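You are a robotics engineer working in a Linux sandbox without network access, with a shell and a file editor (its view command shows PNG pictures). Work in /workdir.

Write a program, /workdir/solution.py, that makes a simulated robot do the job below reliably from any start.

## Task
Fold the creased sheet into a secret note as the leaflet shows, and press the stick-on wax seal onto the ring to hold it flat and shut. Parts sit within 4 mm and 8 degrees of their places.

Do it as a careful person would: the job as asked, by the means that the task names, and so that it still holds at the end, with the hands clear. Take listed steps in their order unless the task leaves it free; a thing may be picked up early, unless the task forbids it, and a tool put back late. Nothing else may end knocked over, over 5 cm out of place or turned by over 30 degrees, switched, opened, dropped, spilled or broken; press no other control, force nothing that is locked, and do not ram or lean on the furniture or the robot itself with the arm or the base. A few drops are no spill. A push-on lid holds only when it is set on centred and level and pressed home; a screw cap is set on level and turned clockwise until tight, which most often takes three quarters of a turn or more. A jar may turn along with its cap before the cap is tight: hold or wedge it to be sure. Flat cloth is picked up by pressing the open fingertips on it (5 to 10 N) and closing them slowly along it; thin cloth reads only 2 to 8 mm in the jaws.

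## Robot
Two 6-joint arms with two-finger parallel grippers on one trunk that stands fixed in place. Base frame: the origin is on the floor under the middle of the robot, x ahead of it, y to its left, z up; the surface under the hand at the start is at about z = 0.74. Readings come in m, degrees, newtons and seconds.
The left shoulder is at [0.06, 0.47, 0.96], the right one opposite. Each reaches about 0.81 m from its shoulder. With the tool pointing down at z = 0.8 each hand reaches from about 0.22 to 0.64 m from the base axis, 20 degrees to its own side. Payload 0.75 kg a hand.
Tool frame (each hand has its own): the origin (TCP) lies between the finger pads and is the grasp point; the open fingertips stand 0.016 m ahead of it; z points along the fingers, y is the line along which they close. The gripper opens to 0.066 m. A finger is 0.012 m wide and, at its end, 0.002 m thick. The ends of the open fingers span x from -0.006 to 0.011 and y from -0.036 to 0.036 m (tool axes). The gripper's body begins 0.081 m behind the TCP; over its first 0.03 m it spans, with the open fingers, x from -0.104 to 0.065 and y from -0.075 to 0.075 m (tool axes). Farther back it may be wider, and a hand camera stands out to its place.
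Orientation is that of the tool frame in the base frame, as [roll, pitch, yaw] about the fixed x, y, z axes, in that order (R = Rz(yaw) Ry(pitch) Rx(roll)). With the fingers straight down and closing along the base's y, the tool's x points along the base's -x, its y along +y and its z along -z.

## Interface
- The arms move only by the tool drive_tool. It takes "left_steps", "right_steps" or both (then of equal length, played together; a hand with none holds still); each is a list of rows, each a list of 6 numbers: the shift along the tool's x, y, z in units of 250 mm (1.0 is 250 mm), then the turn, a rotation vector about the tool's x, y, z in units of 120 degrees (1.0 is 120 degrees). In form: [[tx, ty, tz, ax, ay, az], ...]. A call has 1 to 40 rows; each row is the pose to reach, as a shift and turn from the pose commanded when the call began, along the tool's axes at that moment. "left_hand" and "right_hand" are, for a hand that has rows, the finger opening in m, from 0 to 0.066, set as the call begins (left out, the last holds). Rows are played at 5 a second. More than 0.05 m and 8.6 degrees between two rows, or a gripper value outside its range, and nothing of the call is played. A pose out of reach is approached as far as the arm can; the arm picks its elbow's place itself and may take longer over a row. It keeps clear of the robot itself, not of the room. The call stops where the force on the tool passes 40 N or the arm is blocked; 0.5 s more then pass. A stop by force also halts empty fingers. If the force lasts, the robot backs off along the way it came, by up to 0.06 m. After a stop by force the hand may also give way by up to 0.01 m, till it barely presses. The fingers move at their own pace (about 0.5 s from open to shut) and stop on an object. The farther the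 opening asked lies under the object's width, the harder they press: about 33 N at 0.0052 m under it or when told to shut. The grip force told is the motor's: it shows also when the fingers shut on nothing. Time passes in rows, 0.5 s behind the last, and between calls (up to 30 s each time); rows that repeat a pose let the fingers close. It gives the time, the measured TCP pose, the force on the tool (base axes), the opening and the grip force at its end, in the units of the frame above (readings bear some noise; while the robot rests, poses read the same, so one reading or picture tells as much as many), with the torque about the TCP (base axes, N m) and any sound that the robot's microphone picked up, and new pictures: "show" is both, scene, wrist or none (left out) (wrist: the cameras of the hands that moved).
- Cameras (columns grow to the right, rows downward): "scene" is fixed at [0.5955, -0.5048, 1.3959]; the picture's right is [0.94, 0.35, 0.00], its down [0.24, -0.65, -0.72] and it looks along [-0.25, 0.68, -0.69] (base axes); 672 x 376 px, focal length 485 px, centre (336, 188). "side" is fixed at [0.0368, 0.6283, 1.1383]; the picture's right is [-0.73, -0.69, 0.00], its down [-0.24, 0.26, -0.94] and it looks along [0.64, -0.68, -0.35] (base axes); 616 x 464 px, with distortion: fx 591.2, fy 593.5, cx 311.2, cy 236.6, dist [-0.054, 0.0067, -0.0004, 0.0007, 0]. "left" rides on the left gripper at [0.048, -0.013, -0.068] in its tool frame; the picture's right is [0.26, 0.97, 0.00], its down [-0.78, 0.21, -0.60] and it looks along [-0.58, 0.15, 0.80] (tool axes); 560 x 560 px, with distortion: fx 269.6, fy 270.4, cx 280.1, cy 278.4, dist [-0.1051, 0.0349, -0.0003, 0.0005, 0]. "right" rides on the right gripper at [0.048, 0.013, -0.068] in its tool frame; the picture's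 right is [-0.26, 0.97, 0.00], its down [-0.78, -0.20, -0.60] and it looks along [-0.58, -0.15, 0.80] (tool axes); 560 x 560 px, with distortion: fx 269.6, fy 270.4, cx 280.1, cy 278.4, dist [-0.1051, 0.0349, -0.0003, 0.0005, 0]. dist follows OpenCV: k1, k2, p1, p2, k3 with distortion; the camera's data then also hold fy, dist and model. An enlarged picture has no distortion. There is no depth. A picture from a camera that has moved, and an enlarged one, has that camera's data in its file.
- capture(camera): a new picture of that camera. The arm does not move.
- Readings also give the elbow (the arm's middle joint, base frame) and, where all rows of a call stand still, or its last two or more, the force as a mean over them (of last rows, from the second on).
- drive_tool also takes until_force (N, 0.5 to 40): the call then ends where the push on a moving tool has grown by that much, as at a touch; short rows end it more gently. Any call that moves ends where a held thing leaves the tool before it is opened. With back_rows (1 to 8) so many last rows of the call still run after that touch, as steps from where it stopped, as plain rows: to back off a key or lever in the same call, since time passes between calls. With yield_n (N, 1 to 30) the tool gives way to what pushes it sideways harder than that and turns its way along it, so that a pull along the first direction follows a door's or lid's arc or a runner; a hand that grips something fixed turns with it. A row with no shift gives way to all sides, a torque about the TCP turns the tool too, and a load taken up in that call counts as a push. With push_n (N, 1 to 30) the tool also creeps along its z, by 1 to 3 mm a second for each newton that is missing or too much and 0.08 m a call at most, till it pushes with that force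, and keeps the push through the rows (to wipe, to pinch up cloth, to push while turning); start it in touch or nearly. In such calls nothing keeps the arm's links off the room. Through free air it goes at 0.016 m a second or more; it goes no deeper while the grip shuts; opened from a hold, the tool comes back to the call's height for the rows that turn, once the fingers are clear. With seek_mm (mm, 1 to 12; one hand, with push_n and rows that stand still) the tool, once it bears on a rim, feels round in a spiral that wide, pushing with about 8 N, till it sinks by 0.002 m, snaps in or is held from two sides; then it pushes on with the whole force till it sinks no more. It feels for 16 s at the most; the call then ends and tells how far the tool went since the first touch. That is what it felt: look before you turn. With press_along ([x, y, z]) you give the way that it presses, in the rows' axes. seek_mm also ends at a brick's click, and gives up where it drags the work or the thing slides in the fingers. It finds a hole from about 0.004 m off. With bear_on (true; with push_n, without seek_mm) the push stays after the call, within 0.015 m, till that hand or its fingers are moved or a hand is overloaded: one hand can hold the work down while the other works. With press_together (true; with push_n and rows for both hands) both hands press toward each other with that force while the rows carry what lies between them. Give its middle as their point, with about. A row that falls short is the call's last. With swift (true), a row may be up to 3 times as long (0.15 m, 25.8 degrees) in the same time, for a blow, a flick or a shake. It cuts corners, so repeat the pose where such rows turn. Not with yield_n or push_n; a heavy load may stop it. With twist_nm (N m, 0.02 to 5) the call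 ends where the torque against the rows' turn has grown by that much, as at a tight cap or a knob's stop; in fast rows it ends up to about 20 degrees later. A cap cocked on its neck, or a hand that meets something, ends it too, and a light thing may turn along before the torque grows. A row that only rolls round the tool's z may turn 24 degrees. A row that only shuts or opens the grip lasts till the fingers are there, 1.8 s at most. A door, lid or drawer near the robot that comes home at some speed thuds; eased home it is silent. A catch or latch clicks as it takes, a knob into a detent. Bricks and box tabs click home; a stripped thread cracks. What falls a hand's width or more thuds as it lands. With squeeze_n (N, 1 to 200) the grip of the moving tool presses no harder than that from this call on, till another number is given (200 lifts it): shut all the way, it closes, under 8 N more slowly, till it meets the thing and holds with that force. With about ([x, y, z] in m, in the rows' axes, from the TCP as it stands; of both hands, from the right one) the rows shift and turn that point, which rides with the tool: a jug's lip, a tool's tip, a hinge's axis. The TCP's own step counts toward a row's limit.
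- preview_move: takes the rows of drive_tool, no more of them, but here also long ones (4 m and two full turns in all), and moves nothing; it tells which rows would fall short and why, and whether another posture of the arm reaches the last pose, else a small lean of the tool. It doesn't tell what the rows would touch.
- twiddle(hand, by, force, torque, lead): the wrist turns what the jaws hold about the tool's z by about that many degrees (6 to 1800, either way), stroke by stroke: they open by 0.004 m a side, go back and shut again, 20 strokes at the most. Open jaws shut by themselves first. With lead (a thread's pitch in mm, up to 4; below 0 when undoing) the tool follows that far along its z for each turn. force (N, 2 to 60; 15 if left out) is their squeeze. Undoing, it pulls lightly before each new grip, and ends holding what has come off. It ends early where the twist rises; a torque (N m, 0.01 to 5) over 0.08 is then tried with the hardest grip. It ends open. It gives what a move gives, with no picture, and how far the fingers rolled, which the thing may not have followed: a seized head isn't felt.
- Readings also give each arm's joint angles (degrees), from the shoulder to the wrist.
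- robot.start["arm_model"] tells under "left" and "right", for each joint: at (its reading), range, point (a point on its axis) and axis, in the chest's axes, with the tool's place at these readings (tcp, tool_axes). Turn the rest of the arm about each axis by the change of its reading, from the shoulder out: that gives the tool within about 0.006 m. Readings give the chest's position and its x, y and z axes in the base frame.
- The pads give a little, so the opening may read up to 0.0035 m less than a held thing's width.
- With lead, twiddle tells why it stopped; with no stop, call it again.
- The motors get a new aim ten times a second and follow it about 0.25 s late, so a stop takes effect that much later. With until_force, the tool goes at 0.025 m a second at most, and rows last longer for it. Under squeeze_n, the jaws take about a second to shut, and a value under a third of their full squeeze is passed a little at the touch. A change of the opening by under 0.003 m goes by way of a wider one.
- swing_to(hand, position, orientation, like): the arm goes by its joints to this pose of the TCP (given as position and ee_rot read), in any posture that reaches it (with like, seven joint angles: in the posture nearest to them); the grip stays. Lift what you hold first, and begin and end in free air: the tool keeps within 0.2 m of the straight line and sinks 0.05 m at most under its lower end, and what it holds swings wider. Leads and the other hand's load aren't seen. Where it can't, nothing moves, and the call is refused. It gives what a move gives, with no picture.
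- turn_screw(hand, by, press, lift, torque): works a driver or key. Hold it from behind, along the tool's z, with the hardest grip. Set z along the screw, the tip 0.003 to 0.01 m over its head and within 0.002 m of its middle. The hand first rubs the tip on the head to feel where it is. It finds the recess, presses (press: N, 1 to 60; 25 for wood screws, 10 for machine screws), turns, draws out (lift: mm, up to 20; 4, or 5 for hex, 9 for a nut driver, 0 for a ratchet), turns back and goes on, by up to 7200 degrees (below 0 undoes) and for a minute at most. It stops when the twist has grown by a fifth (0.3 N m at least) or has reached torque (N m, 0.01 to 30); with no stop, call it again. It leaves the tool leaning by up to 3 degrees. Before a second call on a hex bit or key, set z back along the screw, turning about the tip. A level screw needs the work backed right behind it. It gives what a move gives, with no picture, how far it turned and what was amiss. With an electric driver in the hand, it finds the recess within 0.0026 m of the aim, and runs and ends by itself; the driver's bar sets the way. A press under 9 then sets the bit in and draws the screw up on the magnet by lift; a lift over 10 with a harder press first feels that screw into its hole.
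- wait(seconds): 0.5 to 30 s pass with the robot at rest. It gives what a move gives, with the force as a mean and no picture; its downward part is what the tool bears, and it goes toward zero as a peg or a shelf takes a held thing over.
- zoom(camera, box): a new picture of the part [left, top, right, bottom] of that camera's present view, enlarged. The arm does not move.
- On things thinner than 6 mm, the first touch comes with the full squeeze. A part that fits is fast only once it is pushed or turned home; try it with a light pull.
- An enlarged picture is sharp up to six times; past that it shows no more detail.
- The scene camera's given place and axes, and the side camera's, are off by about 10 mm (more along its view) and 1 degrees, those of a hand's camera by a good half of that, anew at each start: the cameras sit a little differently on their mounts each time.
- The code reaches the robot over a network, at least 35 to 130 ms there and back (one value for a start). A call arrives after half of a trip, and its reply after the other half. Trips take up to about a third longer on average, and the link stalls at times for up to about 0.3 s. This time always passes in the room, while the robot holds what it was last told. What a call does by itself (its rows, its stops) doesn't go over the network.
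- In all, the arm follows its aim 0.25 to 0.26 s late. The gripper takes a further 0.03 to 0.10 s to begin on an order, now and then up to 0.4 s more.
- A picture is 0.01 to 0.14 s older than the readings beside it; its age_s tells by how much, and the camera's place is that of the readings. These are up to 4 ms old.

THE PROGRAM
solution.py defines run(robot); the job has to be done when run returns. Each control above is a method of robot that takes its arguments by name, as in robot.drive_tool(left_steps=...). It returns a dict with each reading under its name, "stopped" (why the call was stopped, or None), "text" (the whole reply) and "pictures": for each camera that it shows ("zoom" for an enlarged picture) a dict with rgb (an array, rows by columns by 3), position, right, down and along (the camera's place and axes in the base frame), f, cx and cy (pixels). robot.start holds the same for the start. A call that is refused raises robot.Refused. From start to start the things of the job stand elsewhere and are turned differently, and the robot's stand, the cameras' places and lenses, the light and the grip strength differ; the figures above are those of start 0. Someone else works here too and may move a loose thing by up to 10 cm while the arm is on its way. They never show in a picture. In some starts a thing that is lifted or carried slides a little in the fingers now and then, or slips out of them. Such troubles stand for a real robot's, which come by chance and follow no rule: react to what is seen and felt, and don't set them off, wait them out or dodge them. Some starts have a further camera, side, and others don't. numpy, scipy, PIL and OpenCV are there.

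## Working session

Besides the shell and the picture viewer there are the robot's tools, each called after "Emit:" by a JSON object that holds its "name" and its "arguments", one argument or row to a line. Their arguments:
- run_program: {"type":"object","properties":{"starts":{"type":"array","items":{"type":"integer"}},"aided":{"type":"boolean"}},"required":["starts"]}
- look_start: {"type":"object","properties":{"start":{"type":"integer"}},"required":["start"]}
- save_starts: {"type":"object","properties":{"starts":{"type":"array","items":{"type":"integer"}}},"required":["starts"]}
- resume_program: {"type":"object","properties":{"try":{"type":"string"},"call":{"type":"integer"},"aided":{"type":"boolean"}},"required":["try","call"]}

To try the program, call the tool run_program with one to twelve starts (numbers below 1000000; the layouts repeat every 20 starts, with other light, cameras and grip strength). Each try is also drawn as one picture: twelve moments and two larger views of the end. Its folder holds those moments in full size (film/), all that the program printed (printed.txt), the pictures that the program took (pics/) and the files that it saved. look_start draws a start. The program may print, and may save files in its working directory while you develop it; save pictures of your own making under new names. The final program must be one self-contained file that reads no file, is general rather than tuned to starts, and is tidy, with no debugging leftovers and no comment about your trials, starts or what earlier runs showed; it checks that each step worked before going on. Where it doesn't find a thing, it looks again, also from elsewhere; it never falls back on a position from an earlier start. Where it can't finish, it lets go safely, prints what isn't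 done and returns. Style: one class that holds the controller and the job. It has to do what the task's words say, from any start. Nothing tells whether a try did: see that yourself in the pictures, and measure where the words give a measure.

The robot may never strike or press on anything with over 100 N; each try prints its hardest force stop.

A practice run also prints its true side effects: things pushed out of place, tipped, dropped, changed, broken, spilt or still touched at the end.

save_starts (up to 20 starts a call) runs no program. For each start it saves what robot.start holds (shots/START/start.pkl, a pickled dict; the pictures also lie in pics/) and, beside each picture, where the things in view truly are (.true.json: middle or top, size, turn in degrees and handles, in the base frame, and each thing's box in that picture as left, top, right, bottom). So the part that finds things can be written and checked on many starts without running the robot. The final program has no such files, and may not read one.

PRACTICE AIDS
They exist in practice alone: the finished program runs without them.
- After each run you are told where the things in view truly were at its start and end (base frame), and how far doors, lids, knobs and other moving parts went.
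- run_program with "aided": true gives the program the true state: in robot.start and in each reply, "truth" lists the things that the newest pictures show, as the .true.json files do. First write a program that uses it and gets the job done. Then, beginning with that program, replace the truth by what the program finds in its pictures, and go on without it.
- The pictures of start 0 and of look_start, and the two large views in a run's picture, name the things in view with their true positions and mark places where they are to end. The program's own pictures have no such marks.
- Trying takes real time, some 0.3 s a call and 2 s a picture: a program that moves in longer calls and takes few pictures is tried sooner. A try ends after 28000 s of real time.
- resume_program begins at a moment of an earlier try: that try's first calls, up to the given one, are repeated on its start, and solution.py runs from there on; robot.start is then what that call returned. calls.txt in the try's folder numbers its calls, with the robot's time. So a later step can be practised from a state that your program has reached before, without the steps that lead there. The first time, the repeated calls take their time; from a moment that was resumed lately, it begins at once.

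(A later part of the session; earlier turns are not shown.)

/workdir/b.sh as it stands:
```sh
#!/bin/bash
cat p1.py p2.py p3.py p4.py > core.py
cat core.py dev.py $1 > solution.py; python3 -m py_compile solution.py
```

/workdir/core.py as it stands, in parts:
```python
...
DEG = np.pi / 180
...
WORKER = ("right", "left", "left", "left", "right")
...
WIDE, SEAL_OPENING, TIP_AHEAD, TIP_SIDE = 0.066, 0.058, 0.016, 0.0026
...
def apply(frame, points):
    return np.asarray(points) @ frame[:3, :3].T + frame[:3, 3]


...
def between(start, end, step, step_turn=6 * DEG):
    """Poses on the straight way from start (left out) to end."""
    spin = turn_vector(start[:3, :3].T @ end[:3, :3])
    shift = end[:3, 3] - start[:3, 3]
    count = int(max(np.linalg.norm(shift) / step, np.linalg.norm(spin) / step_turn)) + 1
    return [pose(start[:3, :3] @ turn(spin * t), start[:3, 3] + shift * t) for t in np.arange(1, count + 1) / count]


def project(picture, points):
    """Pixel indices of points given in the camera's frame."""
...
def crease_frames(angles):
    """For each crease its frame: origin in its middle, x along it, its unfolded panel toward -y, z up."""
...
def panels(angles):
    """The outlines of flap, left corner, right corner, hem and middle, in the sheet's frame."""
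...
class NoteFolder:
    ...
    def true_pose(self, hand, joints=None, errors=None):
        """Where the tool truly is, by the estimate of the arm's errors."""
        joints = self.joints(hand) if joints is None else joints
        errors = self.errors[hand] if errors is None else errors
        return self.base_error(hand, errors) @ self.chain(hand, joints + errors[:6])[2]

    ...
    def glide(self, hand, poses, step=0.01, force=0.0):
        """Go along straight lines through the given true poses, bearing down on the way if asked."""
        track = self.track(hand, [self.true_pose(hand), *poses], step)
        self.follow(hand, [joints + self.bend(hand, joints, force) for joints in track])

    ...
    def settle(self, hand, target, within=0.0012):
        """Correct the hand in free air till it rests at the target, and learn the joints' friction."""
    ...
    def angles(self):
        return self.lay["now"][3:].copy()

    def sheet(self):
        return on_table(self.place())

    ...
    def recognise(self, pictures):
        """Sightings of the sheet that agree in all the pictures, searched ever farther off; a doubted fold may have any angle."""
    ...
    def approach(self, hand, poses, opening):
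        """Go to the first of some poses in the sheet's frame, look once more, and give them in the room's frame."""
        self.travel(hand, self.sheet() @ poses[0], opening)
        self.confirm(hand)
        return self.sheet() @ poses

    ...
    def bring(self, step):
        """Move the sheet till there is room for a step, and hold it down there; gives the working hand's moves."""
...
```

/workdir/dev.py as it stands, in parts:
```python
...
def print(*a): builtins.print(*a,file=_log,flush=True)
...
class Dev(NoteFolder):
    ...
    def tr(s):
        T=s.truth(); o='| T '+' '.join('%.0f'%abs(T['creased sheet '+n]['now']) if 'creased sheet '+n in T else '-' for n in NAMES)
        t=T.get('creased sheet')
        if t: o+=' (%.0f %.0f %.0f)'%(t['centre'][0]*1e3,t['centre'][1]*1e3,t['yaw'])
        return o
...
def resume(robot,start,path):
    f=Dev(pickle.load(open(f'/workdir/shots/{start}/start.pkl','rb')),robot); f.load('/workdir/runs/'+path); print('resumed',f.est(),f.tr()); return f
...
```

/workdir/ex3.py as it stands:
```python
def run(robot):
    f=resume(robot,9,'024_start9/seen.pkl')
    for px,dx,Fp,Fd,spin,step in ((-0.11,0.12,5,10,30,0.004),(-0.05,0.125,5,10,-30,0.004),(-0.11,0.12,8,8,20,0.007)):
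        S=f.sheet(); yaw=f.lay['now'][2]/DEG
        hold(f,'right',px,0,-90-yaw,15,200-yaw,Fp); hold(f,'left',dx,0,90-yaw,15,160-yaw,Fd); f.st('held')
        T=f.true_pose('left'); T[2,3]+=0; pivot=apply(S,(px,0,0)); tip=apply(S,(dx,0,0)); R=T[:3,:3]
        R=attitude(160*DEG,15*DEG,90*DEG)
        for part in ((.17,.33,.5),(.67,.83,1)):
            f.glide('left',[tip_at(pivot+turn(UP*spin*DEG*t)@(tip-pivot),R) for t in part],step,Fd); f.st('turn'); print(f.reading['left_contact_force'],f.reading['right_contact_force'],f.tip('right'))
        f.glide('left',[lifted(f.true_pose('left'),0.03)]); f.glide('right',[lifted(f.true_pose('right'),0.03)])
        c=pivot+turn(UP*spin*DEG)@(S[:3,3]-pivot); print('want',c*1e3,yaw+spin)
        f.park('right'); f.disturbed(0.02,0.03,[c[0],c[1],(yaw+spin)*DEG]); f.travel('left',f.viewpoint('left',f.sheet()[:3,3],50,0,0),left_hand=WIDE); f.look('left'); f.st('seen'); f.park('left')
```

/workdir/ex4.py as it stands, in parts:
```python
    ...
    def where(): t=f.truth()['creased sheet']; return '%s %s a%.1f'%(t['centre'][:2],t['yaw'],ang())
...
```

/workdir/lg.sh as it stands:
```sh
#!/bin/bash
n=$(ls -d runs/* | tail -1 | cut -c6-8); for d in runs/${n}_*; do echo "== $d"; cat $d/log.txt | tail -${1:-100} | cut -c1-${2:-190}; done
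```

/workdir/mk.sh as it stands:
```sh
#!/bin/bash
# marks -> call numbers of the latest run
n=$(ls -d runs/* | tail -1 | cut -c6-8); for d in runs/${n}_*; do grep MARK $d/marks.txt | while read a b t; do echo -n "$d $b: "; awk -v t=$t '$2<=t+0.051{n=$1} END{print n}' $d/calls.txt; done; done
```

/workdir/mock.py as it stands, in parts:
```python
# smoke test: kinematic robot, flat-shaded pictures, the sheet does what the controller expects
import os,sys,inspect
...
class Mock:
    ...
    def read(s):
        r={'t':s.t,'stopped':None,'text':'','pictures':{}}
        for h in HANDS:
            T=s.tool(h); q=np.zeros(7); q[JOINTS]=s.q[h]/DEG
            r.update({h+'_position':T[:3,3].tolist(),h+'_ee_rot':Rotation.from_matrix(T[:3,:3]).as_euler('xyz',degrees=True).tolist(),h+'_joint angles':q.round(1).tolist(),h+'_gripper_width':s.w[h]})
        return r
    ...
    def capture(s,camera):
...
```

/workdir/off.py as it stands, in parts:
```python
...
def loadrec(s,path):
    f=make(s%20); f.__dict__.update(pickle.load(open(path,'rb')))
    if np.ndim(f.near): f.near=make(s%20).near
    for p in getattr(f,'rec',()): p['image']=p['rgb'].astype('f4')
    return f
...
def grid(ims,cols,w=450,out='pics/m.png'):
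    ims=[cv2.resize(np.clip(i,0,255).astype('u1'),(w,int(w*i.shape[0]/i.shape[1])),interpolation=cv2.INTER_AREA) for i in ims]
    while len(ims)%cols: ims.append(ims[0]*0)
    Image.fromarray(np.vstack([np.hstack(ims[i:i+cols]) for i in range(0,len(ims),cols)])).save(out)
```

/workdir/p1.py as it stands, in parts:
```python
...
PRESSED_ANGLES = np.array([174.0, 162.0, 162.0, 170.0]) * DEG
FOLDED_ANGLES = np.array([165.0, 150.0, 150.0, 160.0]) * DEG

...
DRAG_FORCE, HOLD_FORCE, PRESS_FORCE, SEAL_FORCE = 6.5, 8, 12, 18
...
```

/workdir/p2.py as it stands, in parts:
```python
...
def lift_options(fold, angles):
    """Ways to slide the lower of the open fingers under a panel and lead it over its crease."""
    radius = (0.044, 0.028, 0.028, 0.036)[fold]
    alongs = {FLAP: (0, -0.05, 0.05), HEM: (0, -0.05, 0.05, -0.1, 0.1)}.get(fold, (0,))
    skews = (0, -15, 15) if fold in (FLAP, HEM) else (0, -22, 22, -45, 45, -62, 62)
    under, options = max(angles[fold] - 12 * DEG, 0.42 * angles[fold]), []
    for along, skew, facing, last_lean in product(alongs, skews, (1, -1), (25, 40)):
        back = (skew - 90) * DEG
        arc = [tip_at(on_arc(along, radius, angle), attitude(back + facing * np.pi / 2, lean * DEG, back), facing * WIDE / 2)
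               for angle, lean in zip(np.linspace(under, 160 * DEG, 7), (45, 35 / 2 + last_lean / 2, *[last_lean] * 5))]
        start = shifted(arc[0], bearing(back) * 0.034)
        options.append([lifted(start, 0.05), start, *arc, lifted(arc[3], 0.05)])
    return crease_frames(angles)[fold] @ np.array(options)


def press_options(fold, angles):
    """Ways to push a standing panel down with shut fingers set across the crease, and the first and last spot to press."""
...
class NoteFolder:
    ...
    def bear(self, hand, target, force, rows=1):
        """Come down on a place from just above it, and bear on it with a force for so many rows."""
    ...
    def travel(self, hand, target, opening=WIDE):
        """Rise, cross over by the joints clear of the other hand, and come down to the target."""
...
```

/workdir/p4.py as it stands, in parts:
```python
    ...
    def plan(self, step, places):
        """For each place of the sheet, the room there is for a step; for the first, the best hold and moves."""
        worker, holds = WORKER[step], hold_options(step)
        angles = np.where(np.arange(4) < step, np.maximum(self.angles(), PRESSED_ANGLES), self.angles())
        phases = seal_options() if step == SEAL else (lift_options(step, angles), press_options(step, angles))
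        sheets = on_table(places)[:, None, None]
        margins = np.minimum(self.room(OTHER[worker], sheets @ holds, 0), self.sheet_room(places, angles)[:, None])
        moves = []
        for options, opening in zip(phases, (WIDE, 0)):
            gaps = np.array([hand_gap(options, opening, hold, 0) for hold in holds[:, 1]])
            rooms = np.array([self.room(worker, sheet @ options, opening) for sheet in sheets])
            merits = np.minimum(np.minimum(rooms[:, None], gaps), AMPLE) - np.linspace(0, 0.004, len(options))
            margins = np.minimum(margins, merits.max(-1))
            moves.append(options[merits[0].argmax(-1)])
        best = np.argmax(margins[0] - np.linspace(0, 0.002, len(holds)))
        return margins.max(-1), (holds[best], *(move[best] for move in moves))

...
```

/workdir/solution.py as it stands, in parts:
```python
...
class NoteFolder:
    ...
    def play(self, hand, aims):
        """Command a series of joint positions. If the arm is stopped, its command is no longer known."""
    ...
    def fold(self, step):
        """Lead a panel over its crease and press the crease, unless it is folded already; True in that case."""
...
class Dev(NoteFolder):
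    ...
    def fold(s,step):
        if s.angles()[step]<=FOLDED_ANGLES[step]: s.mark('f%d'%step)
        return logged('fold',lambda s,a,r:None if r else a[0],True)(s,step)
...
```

```bash
cd /workdir; ./mk.sh | grep "start41 f1\|start57 f2\|start47 f1\|start48 f1\|start42 seal" | head -30 | tr '\n' ';'; cat > ex5.py <<'E'

def shot(f,hand,name):
    p=f.robot.capture(camera=hand)['pictures'][hand]; cv2.imwrite(name+'.png',p['rgb'][...,::-1])
def run(robot):
    import glob
    f=resume(robot,1,'037_start41/'+sorted(glob.glob('/workdir/runs/037_start41/f1_*'))[0].split('/')[-1]); step=1
    hand,(lift,press)=WORKER[step],f.bring(step)
    lift=f.approach(hand,lift,WIDE); C=f.sheet()@crease_frames(f.angles())[step]
    def rep(n):
        T=np.linalg.inv(C)@f.true_pose(hand); print(n,apply(T,(TIP_SIDE,WIDE/2,TIP_AHEAD))*1e3,f.tr(),f.reading[hand+'_contact_force']); shot(f,hand,'s_%s'%n)
    print([apply(np.linalg.inv(C)@l,(TIP_SIDE,WIDE/2,TIP_AHEAD))*1e3 for l in lift[1:4]])
    f.glide(hand,[lift[1]]); f.settle(hand,lift[1]); rep('a')
    f.glide(hand,[between(lift[1],lift[2],0.0171)[0]],0.006); rep('b')
    f.glide(hand,[lift[2]],0.006); rep('c')
    f.glide(hand,[lift[3]],0.006); rep('d')
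    f.glide(hand,[lift[4]],0.006); rep('e')
    f.glide(hand,[lift[5]],0.006); rep('f')
E
./b.sh ex5.py
```

```text
runs/037_start41 f1_204: 99;runs/037_start41 f1_286: 141;runs/037_start41 f1_366: 177;runs/037_start41 f1_452: 222;runs/037_start41 f1_540: 268;runs/037_start41 f1_622: 307;runs/037_start41 f1_705: 348;runs/037_start41 f1_782: 382;runs/037_start42 seal_636: 321;runs/037_start42 seal_711: 359;runs/037_start42 seal_764: 382;runs/037_start42 seal_819: 409;runs/037_start42 seal_864: 429;runs/037_start42 seal_908: 449;runs/037_start42 seal_960: 471;runs/037_start42 seal_1029: 506;runs/037_start47 f1_211: 101;runs/037_start48 f1_208: 101;runs/037_start57 f2_342: 171;runs/037_start57 f2_462: 236;runs/037_start57 f2_553: 280;runs/037_start57 f2_651: 331;runs/037_start57 f2_754: 387;runs/037_start57 f2_849: 434;runs/037_start57 f2_941: 480;runs/037_start57 f2_1034: 530;
```

Emit:
{"name": "resume_program", "arguments": {
  "try": "037_start41",
  "call": 99,
  "aided": true
}}

```text
start 41: the program ran to its end; ended at 234 s after 25 calls; force stops 0; side effects: wj note is still touched; wj note flap is still touched; picture: runs/038_start41/film.png
truly, at the start (base frame, m): creased sheet middle [0.404, 0.055, 0.74], turned -58.0 degrees; stick-on wax seal middle [0.388, -0.222, 0.787], turned -105.0 degrees; creased sheet left corner middle [0.263, 0.105, 0.751], turned to -16.0 degrees (shut -180.0, open 0.0); seal holder middle [0.418, -0.23, 0.762], turned -105.0 degrees; creased sheet front flap middle [0.34, 0.015, 0.75], turned to 17.8 degrees (shut 180.0, open 0.0); creased sheet right corner middle [0.388, -0.094, 0.751], turned to -16.0 degrees (shut -180.0, open 0.0); creased sheet hem middle [0.465, 0.093, 0.749], turned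 to 19.9 degrees (shut 180.0, open 0.0); grooved post middle [0.33, -0.465, 0.785], turned 180.0 degrees; grooved post middle [0.265, -0.465, 0.785], turned 0.0 degrees; leaflet middle [0.681, -0.048, 0.873], turned -98.0 degrees; grooved post middle [0.33, -0.53, 0.785], turned -90.0 degrees; post box roof middle [0.46, -0.495, 0.765], turned -90.0 degrees; grooved post middle [0.265, -0.53, 0.785], turned -90.0 degrees
truly, at the end (base frame, m): creased sheet middle [0.37, 0.036, 0.74], turned -1.0 degrees; stick-on wax seal middle [0.388, -0.222, 0.787], turned -105.0 degrees; creased sheet right corner middle [0.487, 0.035, 0.745], turned to -16.0 degrees (shut -180.0, open 0.0); creased sheet left corner middle [0.253, 0.039, 0.744], turned to -13.7 degrees (shut -180.0, open 0.0); creased sheet front flap middle [0.37, 0.021, 0.741], turned to 180.1 degrees (shut 180.0, open 0.0); creased sheet hem middle [0.371, 0.107, 0.749], turned to 19.0 degrees (shut 180.0, open 0.0); seal holder middle [0.418, -0.23, 0.762], turned -105.0 degrees; leaflet middle [0.681, -0.048, 0.873], turned -98.0 degrees
truly, parts that move: creased sheet left corner turns from -180 (shut) to 0 (open) degrees: -16 at the start, -16 to -10.4 on the way, -13.7 at the end; creased sheet front flap turns from 180 (shut) to 0 (open) degrees: 17.8 at the start, 17.8 to 180.1 on the way, 180.1 at the end; creased sheet right corner turns from -180 (shut) to 0 (open) degrees: -16 at the start, -16 to -16 on the way, -16 at the end; creased sheet hem turns from 180 (shut) to 0 (open) degrees: 19.9 at the start, 18.9 to 19.9 on the way, 19 at the end
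```

```bash
cd /workdir; ./lg.sh 20 200; python3 - <<'E'
exec(open('off.py').read())
d=sorted(glob.glob('runs/*_start41'))[-1]
grid([np.array(Image.open(n))[20:360,150:490] for n in sorted(glob.glob(d+'/s_*.png'))],3,480)
E
```

```text
== runs/038_start41
resumed E [174.  15.  15.  20.] [377.  38.  -1.] | T 175 16 16 19 (371 40 -1)
  confirm right 64/0 sur 7 d [-0.1 -0.   0.1]
t218 bring 1 margin 17.0 | T 180 16 16 19 (371 37 -1)
  confirm left 155/4 sur 17 d [1.2 4.7 0.3]
[array([-29.8, -43.6,   8. ]), array([  0.2, -27.6,   6.2]), array([  0.7, -23.1,  17.8])]
a [-29.5 -43.6   8.3] | T 180 16 16 19 (370 36 -1) [5.0, -6.4, -7.0]
b [-14.2 -35.4   7.2] | T 180 16 16 19 (370 36 -1) [-4.7, 4.6, 3.4]
c [  0.4 -28.6   4.6] | T 180 10 16 19 (370 36 -1) [-3.6, 7.1, 3.3]
d [  0.3 -22.9  16.9] | T 180 14 16 19 (370 36 -1) [-3.7, 8.1, 2.1]
e [  0.1 -14.2  25.5] | T 180 14 16 19 (370 36 -1) [-4.0, 8.6, 1.6]
f [ 0.7 -1.9 29.2] | T 180 14 16 19 (370 36 -1) [-5.3, 8.5, 0.7]
```

View /workdir/pics/m.png

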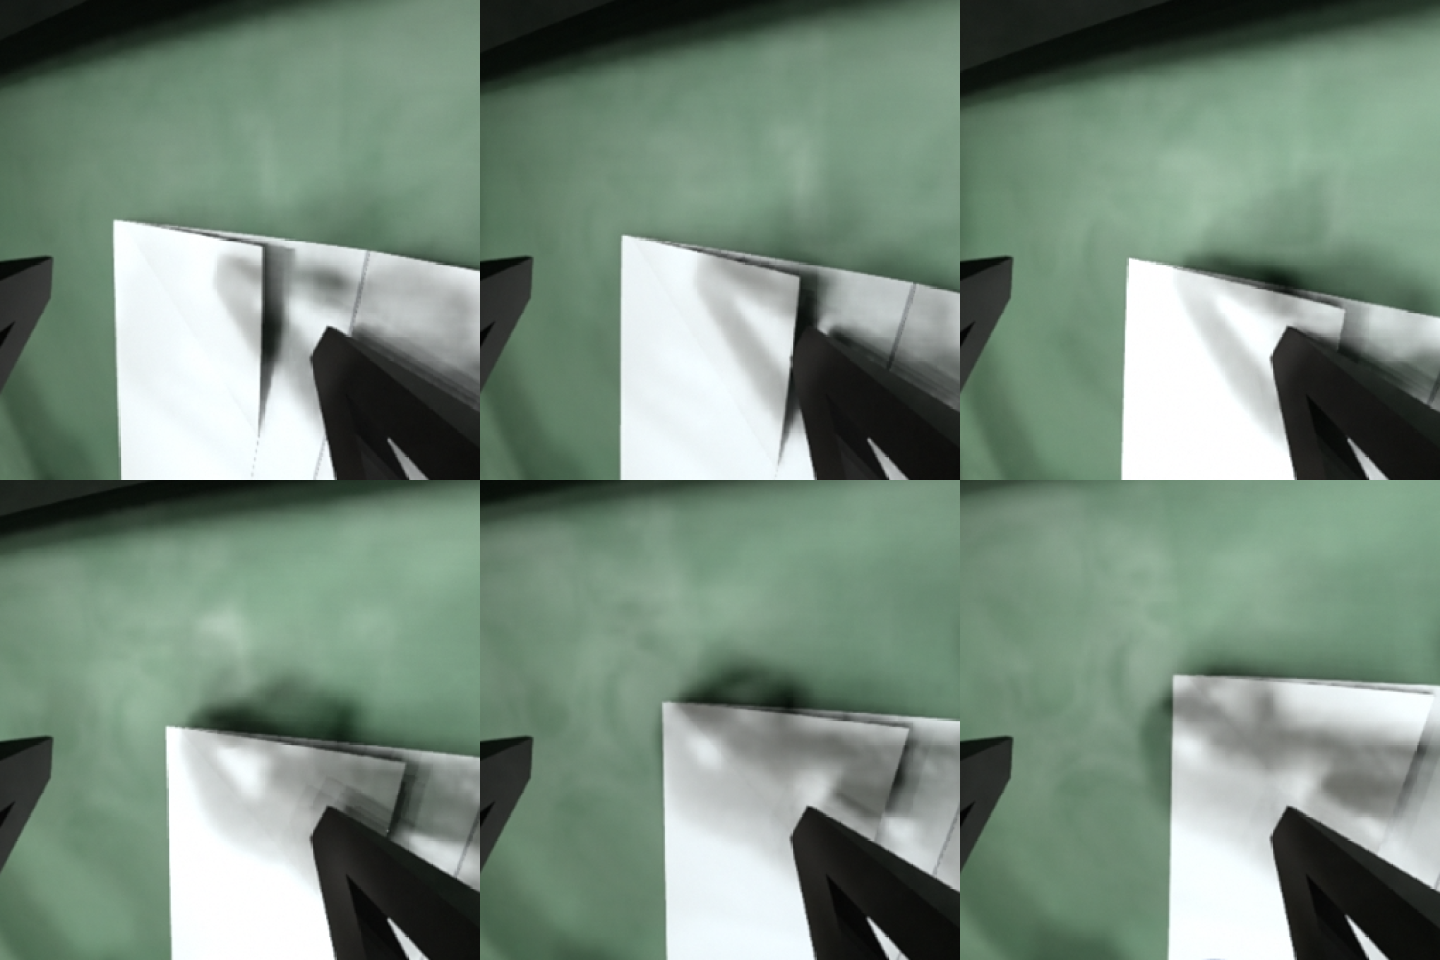

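```bash
cd /workdir; ls runs/037_start47/rec_* | tr '\n' ' '; sed -n '/fold 1/,/drag/p' runs/037_start47/log.txt | cut -c1-150 | head -6; cat >> off.py <<'E'
def overlay(f,p,g,col=(255,0,0),im=None):
    im=p['rgb'].copy() if im is None else im
    for sh in panels(g['angles']):
        q=np.vstack([np.linspace(a,b,8) for a,b in zip(sh,np.roll(sh,-1,0))])
        cv2.polylines(im,[project(p,apply(g['view'],q)).round().astype('i4')],True,col,1)
    return im
E
cat > t19.py <<'E'
exec(open('off.py').read())
f=loadrec(int(sys.argv[1]),sys.argv[2]); r=f.recognise(f.rec)
print([(g['matched'],g['missed'],(g['angles']/DEG).round()) for g in r])
grid([p['rgb'] for p in f.rec]+[overlay(f,p,g) for p,g in zip(f.rec,r)],4,470)
E
python3 t19.py 47 $(ls runs/037_start47/rec_30*.pkl | head -1)
```

```text
runs/037_start47/rec_130.pkl runs/037_start47/rec_18.pkl runs/037_start47/rec_20.pkl runs/037_start47/rec_211.pkl runs/037_start47/rec_305.pkl runs/037_start47/rec_431.pkl runs/037_start47/rec_518.pkl runs/037_start47/rec_594.pkl runs/037_start47/rec_670.pkl runs/037_start47/rec_746.pkl runs/037_start47/rec_825.pkl runs/037_start47/rec_902.pkl runs/037_start47/rec_971.pkl t284 fold 1 | T 180 76 16 19 (412 86 3)
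  views [('201/0', [174.0, 178.0, 13.0, 20.0]), ('148/3', [174.0, 175.0, 14.0, 19.0])]
t305 locate 148/3 E [174. 177.  14.  20.] [421.  85.   3.] | T 175 76 16 19 (412 85 3)
  confirm left 104/0 sur 47 d [-0.6  0.1  0. ]
t322 drag [398.  178.    2.7] | T 175 76 16 19 (385 181 3)
[(np.int64(201), np.int64(0), array([174., 178.,  13.,  20.])), (np.int64(148), np.int64(3), array([174., 175.,  14.,  19.]))]
```

View /workdir/pics/m.png

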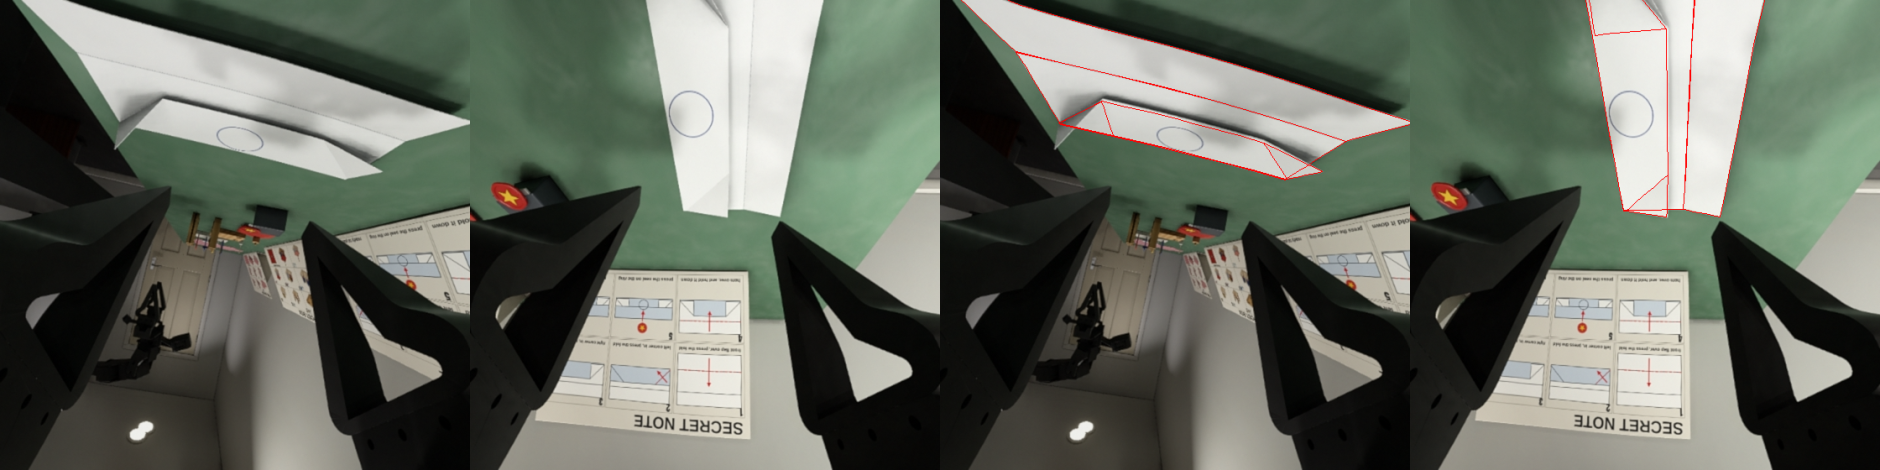

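```bash
cd /workdir; python3 - <<'E'
s=open('p4.py').read()
s=s.replace("angles = np.where(np.arange(4) < step, np.maximum(self.angles(), PRESSED_ANGLES), self.angles())\n","angles = np.where(np.arange(4) < step, np.maximum(self.angles(), HELD_ANGLES), self.angles())\n")
open('p4.py','w').write(s)
s=open('p1.py').read()
s=s.replace("FOLDED_ANGLES =","HELD_ANGLES = np.array([180.0, 162.0, 162.0, 170.0]) * DEG\nFOLDED_ANGLES =")
open('p1.py','w').write(s)
s=open('p2.py').read()
s=s.replace("max(angles[fold] - 12 * DEG, 0.42 * angles[fold]), []","max(angles[fold] - 12 * DEG, 0.4 * angles[fold], 0.002 / radius), []")
open('p2.py','w').write(s)
E
cat > ex5.py <<'E'

def shot(f,hand,name):
    p=f.robot.capture(camera=hand)['pictures'][hand]; cv2.imwrite(name+'.png',p['rgb'][...,::-1])
def run(robot):
    import glob
    f=resume(robot,7,'037_start47/'+sorted(glob.glob('/workdir/runs/037_start47/f1_*'))[0].split('/')[-1]); step=1
    hand,(lift,press)=WORKER[step],f.bring(step)
    a=f.angles(); a[0]=np.pi; press=press_options(step,a)[16]
    lift=f.approach(hand,lift,WIDE); C=f.sheet()@crease_frames(a)[step]
    def rep(n,y=0,cam=None):
        T=np.linalg.inv(C)@f.true_pose(hand); print(n,apply(T,(TIP_SIDE,y,TIP_AHEAD))*1e3,f.tr(),f.reading[hand+'_contact_force'])
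        if cam: shot(f,cam,'s_%s'%n)
    f.glide(hand,[lift[1]]); f.settle(hand,lift[1]); rep('a',WIDE/2)
    for k in range(2,9): f.glide(hand,[lift[k]],0.006); rep('l%d'%k,WIDE/2)
    f.glide(hand, lift[[7, 6, 5, 9]], 0.012); rep('b',WIDE/2,'left')
    press=f.sheet()@press; f.travel(hand,press[0],0); rep('c',0,'left')
    for k in range(1,7): f.glide(hand,[press[k]],0.008); rep('p%d'%k,0,'left' if k in(1,3,4,6) else None)
    f.bear(hand,press[7],PRESS_FORCE,8); rep('q')
E
./b.sh ex5.py
```

```text
(no output)
```

Emit:
{"name": "resume_program", "arguments": {
  "try": "037_start47",
  "call": 101,
  "aided": true
}}

```text
start 47: the program ran to its end; ended at 266 s after 38 calls; force stops 0; side effects: wj note is still touched; wj note flap is still touched; wj note left is still touched; picture: runs/039_start47/film.png
truly, at the start (base frame, m): creased sheet middle [0.48, 0.078, 0.74], turned 172.0 degrees; stick-on wax seal middle [0.493, -0.181, 0.787], turned -78.0 degrees; creased sheet right corner middle [0.377, 0.187, 0.751], turned to -16.0 degrees (shut -180.0, open 0.0); creased sheet front flap middle [0.491, 0.154, 0.75], turned to 17.8 degrees (shut 180.0, open 0.0); creased sheet hem middle [0.47, 0.008, 0.749], turned to 19.9 degrees (shut 180.0, open 0.0); seal holder middle [0.523, -0.175, 0.762], turned -78.0 degrees; grooved post middle [0.365, -0.365, 0.785], turned 0.0 degrees; grooved post middle [0.43, -0.365, 0.785], turned 180.0 degrees; creased sheet left corner middle [0.61, 0.154, 0.751], turned to -16.0 degrees (shut -180.0, open 0.0); grooved post middle [0.365, -0.43, 0.785], turned -90.0 degrees; grooved post middle [0.43, -0.43, 0.785], turned -90.0 degrees; post box roof middle [0.56, -0.395, 0.765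], turned -90.0 degrees
truly, at the end (base frame, m): creased sheet middle [0.411, 0.094, 0.74], turned -1.0 degrees; stick-on wax seal middle [0.493, -0.181, 0.787], turned -78.0 degrees; creased sheet left corner middle [0.315, 0.076, 0.741], turned to -180.1 degrees (shut -180.0, open 0.0); creased sheet front flap middle [0.41, 0.08, 0.741], turned to 180.1 degrees (shut 180.0, open 0.0); creased sheet right corner middle [0.528, 0.094, 0.745], turned to -16.0 degrees (shut -180.0, open 0.0); creased sheet hem middle [0.412, 0.166, 0.749], turned to 19.2 degrees (shut 180.0, open 0.0); seal holder middle [0.523, -0.175, 0.762], turned -78.0 degrees; leaflet middle [0.81, -0.043, 0.873], turned -88.0 degrees; grooved post middle [0.43, -0.365, 0.785], turned 180.0 degrees; grooved post middle [0.365, -0.365, 0.785], turned 0.0 degrees
truly, parts that move: creased sheet right corner turns from -180 (shut) to 0 (open) degrees: -16 at the start, -16 to -16 on the way, -16 at the end; creased sheet front flap turns from 180 (shut) to 0 (open) degrees: 17.8 at the start, 17.8 to 180.1 on the way, 180.1 at the end; creased sheet hem turns from 180 (shut) to 0 (open) degrees: 19.9 at the start, 19.1 to 19.9 on the way, 19.2 at the end; creased sheet left corner turns from -180 (shut) to 0 (open) degrees: -16 at the start, -180.1 to -16 on the way, -180.1 at the end
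```

```bash
cd /workdir; ./lg.sh 30 200; python3 - <<'E'
exec(open('off.py').read())
d=sorted(glob.glob('runs/*_start47'))[-1]
grid([np.array(Image.open(n))[20:380,100:460] for n in sorted(glob.glob(d+'/s_*.png'))],3,400)
E
```

```text
== runs/039_start47
resumed E [174.  15.  15.  20.] [421.  94.  -1.] | T 175 16 16 19 (413 96 -1)
  confirm right 73/5 sur 10 d [-0.3  0.6  0.5]
t228 bring 1 margin 17.2 | T 180 16 16 19 (412 95 -1)
  confirm left 170/9 sur 8 d [1.6 2.5 0.3]
a [-23.8 -52.3   2.8] | T 180 16 16 19 (411 94 -1) [1.6, 0.5, 2.3]
l2 [  0.3 -26.8   3.5] | T 180 27 16 19 (411 94 -1) [-4.0, 4.7, 3.3]
l3 [  0.7 -22.9  12.8] | T 180 46 16 19 (411 94 -1) [0.5, -0.1, -5.8]
l4 [  2.1 -14.9  22.7] | T 180 68 16 19 (411 94 -1) [1.4, -2.1, -6.3]
l5 [ 1.3 -3.1 28.7] | T 180 93 16 19 (411 94 -1) [-3.8, 3.3, 3.6]
l6 [ 1.8  9.5 27. ] | T 180 118 16 19 (411 94 -1) [-5.2, 4.0, 2.1]
l7 [ 2.1 19.8 20.9] | T 180 141 16 19 (411 94 -1) [-6.5, 3.7, 2.7]
l8 [ 0.8 26.1 11.1] | T 180 163 16 19 (411 94 -1) [-3.7, 3.6, 4.0]
b [ 1.  -3.6 76.4] | T 180 83 16 19 (411 94 -1) [1.3, -1.4, -6.3]
c [ -1.3 -32.3  71. ] | T 180 83 16 19 (411 94 -1) [0.6, -0.2, 3.9]
p1 [ -0.8 -31.1  21. ] | T 180 83 16 19 (411 94 -1) [1.3, -1.1, 3.4]
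p2 [  1.  -16.5  21. ] | T 180 83 16 19 (411 94 -1) [-4.4, 5.1, 2.2]
p3 [ 1.3 -5.3 24.9] | T 180 96 16 19 (411 94 -1) [-3.8, 6.0, 2.5]
p4 [ 1.4  6.2 22.7] | T 180 120 16 19 (411 94 -1) [-5.6, 5.0, 1.7]
p5 [ 0.8 13.7 16.1] | T 180 141 16 19 (411 94 -1) [-4.1, 5.6, 2.2]
p6 [ 0.8 17.4  7.8] | T 180 160 16 19 (411 94 -1) [-4.9, 5.4, 4.4]
q [-6.2  6.4  1.6] | T 180 180 16 19 (411 94 -1) [1.7, -3.9, 17.0]
```

View /workdir/pics/m.png

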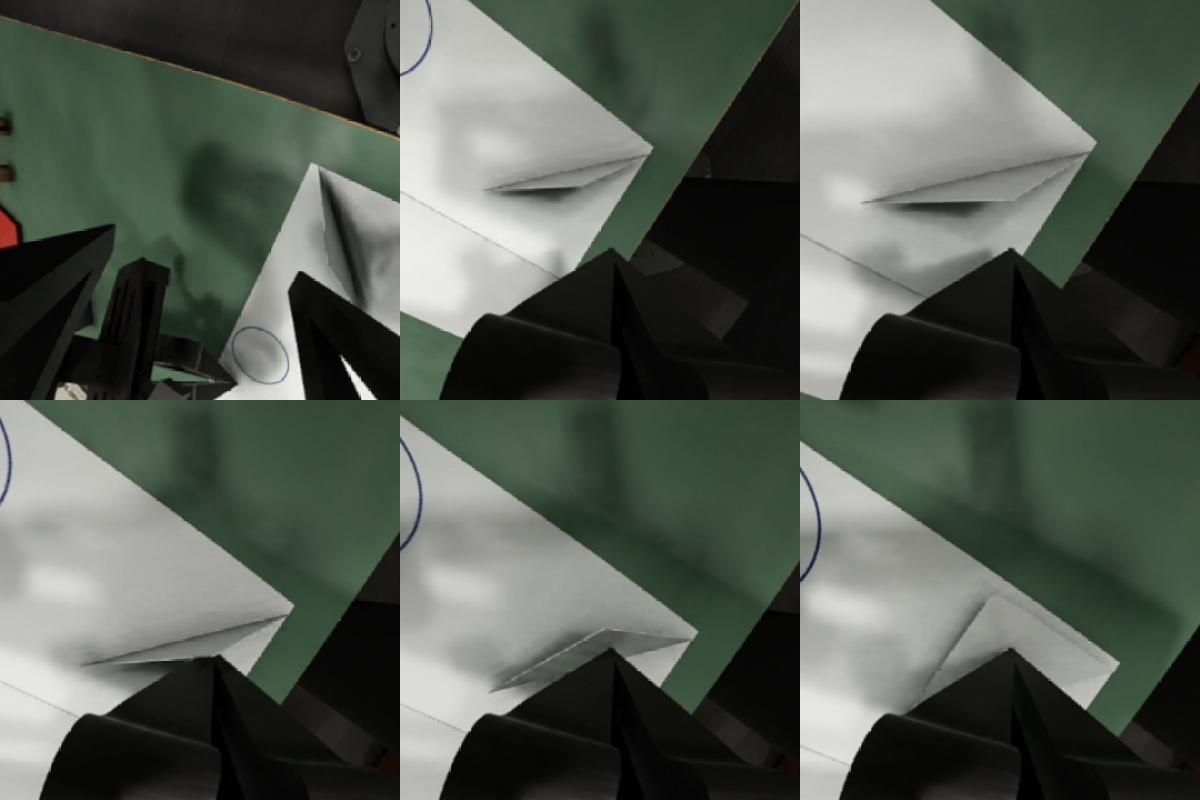

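```bash
cd /workdir; cat > ex6.py <<'E'

def run(robot):
    import glob
    f=resume(robot,7,'037_start47/'+sorted(glob.glob('/workdir/runs/037_start47/f1_*'))[0].split('/')[-1]); step=1
    a=f.angles(); a[0]=np.pi; play=f.play
    def p2(hand,aims):
        play(hand,aims)
        if hand=='left':
            C=f.sheet()@crease_frames(a)[step]; T=np.linalg.inv(C)@f.true_pose(hand)
            print(len(aims),apply(T,(TIP_SIDE,f.opening[hand]/2,TIP_AHEAD))*1e3,f.tr(),f.reading[hand+'_contact_force'])
    f.play=p2; f.mark=lambda n:0
    f.fold(1)
E
cat runs/037_start47/solution.py ex6.py > solution.py
```

```text
(no output)
```

Emit:
{"name": "resume_program", "arguments": {
  "try": "037_start47",
  "call": 101,
  "aided": true
}}

```text
start 47: the program ran to its end; ended at 287 s after 41 calls; force stops 0; side effects: wj note is still touched; wj note flap is still touched; picture: runs/040_start47/film.png
truly, at the start (base frame, m): creased sheet middle [0.48, 0.078, 0.74], turned 172.0 degrees; stick-on wax seal middle [0.493, -0.181, 0.787], turned -78.0 degrees; creased sheet right corner middle [0.377, 0.187, 0.751], turned to -16.0 degrees (shut -180.0, open 0.0); creased sheet front flap middle [0.491, 0.154, 0.75], turned to 17.8 degrees (shut 180.0, open 0.0); creased sheet hem middle [0.47, 0.008, 0.749], turned to 19.9 degrees (shut 180.0, open 0.0); seal holder middle [0.523, -0.175, 0.762], turned -78.0 degrees; grooved post middle [0.365, -0.365, 0.785], turned 0.0 degrees; grooved post middle [0.43, -0.365, 0.785], turned 180.0 degrees; creased sheet left corner middle [0.61, 0.154, 0.751], turned to -16.0 degrees (shut -180.0, open 0.0); grooved post middle [0.365, -0.43, 0.785], turned -90.0 degrees; grooved post middle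 [0.43, -0.43, 0.785], turned -90.0 degrees; post box roof middle [0.56, -0.395, 0.765], turned -90.0 degrees
truly, at the end (base frame, m): creased sheet middle [0.414, 0.088, 0.74], turned 3.0 degrees; stick-on wax seal middle [0.493, -0.181, 0.787], turned -78.0 degrees; creased sheet front flap middle [0.415, 0.073, 0.741], turned to 180.1 degrees (shut 180.0, open 0.0); creased sheet right corner middle [0.531, 0.096, 0.745], turned to -16.0 degrees (shut -180.0, open 0.0); creased sheet hem middle [0.41, 0.159, 0.749], turned to 19.2 degrees (shut 180.0, open 0.0); creased sheet left corner middle [0.305, 0.075, 0.756], turned to -74.5 degrees (shut -180.0, open 0.0); seal holder middle [0.523, -0.175, 0.762], turned -78.0 degrees; leaflet middle [0.81, -0.043, 0.873], turned -88.0 degrees; grooved post middle [0.43, -0.365, 0.785], turned 180.0 degrees; grooved post middle [0.365, -0.365, 0.785], turned 0.0 degrees
truly, parts that move: creased sheet right corner turns from -180 (shut) to 0 (open) degrees: -16 at the start, -16 to -16 on the way, -16 at the end; creased sheet front flap turns from 180 (shut) to 0 (open) degrees: 17.8 at the start, 17.8 to 180.1 on the way, 180.1 at the end; creased sheet hem turns from 180 (shut) to 0 (open) degrees: 19.9 at the start, 19.2 to 19.9 on the way, 19.2 at the end; creased sheet left corner turns from -180 (shut) to 0 (open) degrees: -16 at the start, -147.8 to -16 on the way, -74.5 at the end
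```

```bash
cd /workdir; ./lg.sh 32 120
```

```text
== runs/040_start47
t227 bring 1 margin 17.2 | T 180 16 16 19 (412 95 -1)
14 [-20.1 -46.8  62.2] | T 180 16 16 19 (412 95 -1) [1.0, 0.2, 3.0]
  confirm left 164/8 sur 9 d [1.3 2.3 0.3]
6 [-22.5 -50.2  13. ] | T 180 16 16 19 (412 95 -1) [1.2, -1.2, 3.7]
2 [-22.  -50.4  12.6] | T 180 16 16 19 (412 95 -1) [-0.5, -0.3, 2.5]
2 [-22.2 -53.2  11.4] | T 180 16 16 19 (412 95 -1) [-2.3, 2.0, 3.9]
2 [-24.5 -50.9  11.6] | T 180 16 16 19 (412 95 -1) [-0.4, -0.3, -6.5]
2 [-21.9 -49.9  13.3] | T 180 16 16 19 (412 95 -1) [3.1, -3.0, -5.2]
2 [-23.2 -51.5  12.1] | T 180 16 16 19 (412 95 -1) [4.6, -4.2, -5.8]
24 [ 0.6 27.2 12.5] | T 180 148 16 19 (415 86 3) [-4.1, 4.0, 4.0]
10 [ 5.2  2.  78.6] | T 180 74 16 19 (415 86 3) [0.8, -1.2, -5.6]
27 [  4.6 -26.2  77.1] | T 180 74 16 19 (415 87 4) [1.5, -0.8, 3.5]
17 [ 1.3 17.1 10. ] | T 180 136 16 19 (415 87 4) [-4.5, 5.3, 2.9]
2 [-5.8  7.9 10.2] | T 180 104 16 19 (415 87 4) [4.7, -7.2, -5.0]
14 [-7.7  3.1  0.3] | T 180 98 16 19 (415 87 3) [1.7, -5.0, 10.8]
2 [-5.7  7.3 10.9] | T 180 102 16 19 (415 87 3) [-0.4, -1.4, -6.7]
2 [ 3.9  8.7 10.4] | T 180 105 16 19 (415 87 3) [-4.6, 5.3, 3.2]
2 [ 4.2  9.5 10.1] | T 180 110 16 19 (415 87 3) [-0.6, 1.0, 2.9]
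2 [3.8 8.3 9.3] | T 180 106 16 19 (415 87 3) [0.7, 0.8, 1.9]
14 [2.2 4.5 0.5] | T 180 102 16 19 (414 87 3) [2.5, -4.7, 14.3]
2 [ 4.1  7.1 11.4] | T 180 100 16 19 (414 87 3) [1.3, -0.7, -6.6]
2 [13.1  6.   8. ] | T 180 100 16 19 (414 87 3) [-4.0, 6.1, 3.2]
2 [13.5  6.4  6.9] | T 180 101 16 19 (414 87 3) [-4.1, 5.5, 2.9]
2 [15.   8.9  7.2] | T 180 111 16 19 (414 87 3) [-3.6, 5.9, 2.7]
2 [14.9  6.8  7. ] | T 180 102 16 19 (414 87 3) [5.8, -8.5, -5.4]
2 [14.3  5.6  7.2] | T 180 100 16 19 (414 87 3) [-0.8, 0.9, -5.4]
2 [13.2  8.2  8.5] | T 180 104 16 19 (414 87 3) [0.7, -1.2, -3.7]
14 [12.6  5.6  0.4] | T 180 103 16 19 (414 87 3) [0.6, -1.6, 12.5]
2 [14.7  6.4  9.6] | T 180 101 16 19 (414 87 3) [0.3, 0.1, -6.2]
4 [16.1 10.6 52.8] | T 180 75 16 19 (414 87 3) [-0.8, -0.9, -6.2]
25 [-183.2 -180.5  205.2] | T 180 74 16 19 (414 88 3) [7.0, -4.2, -1.0]
t287 fold 1 | T 180 74 16 19 (414 88 3)
```

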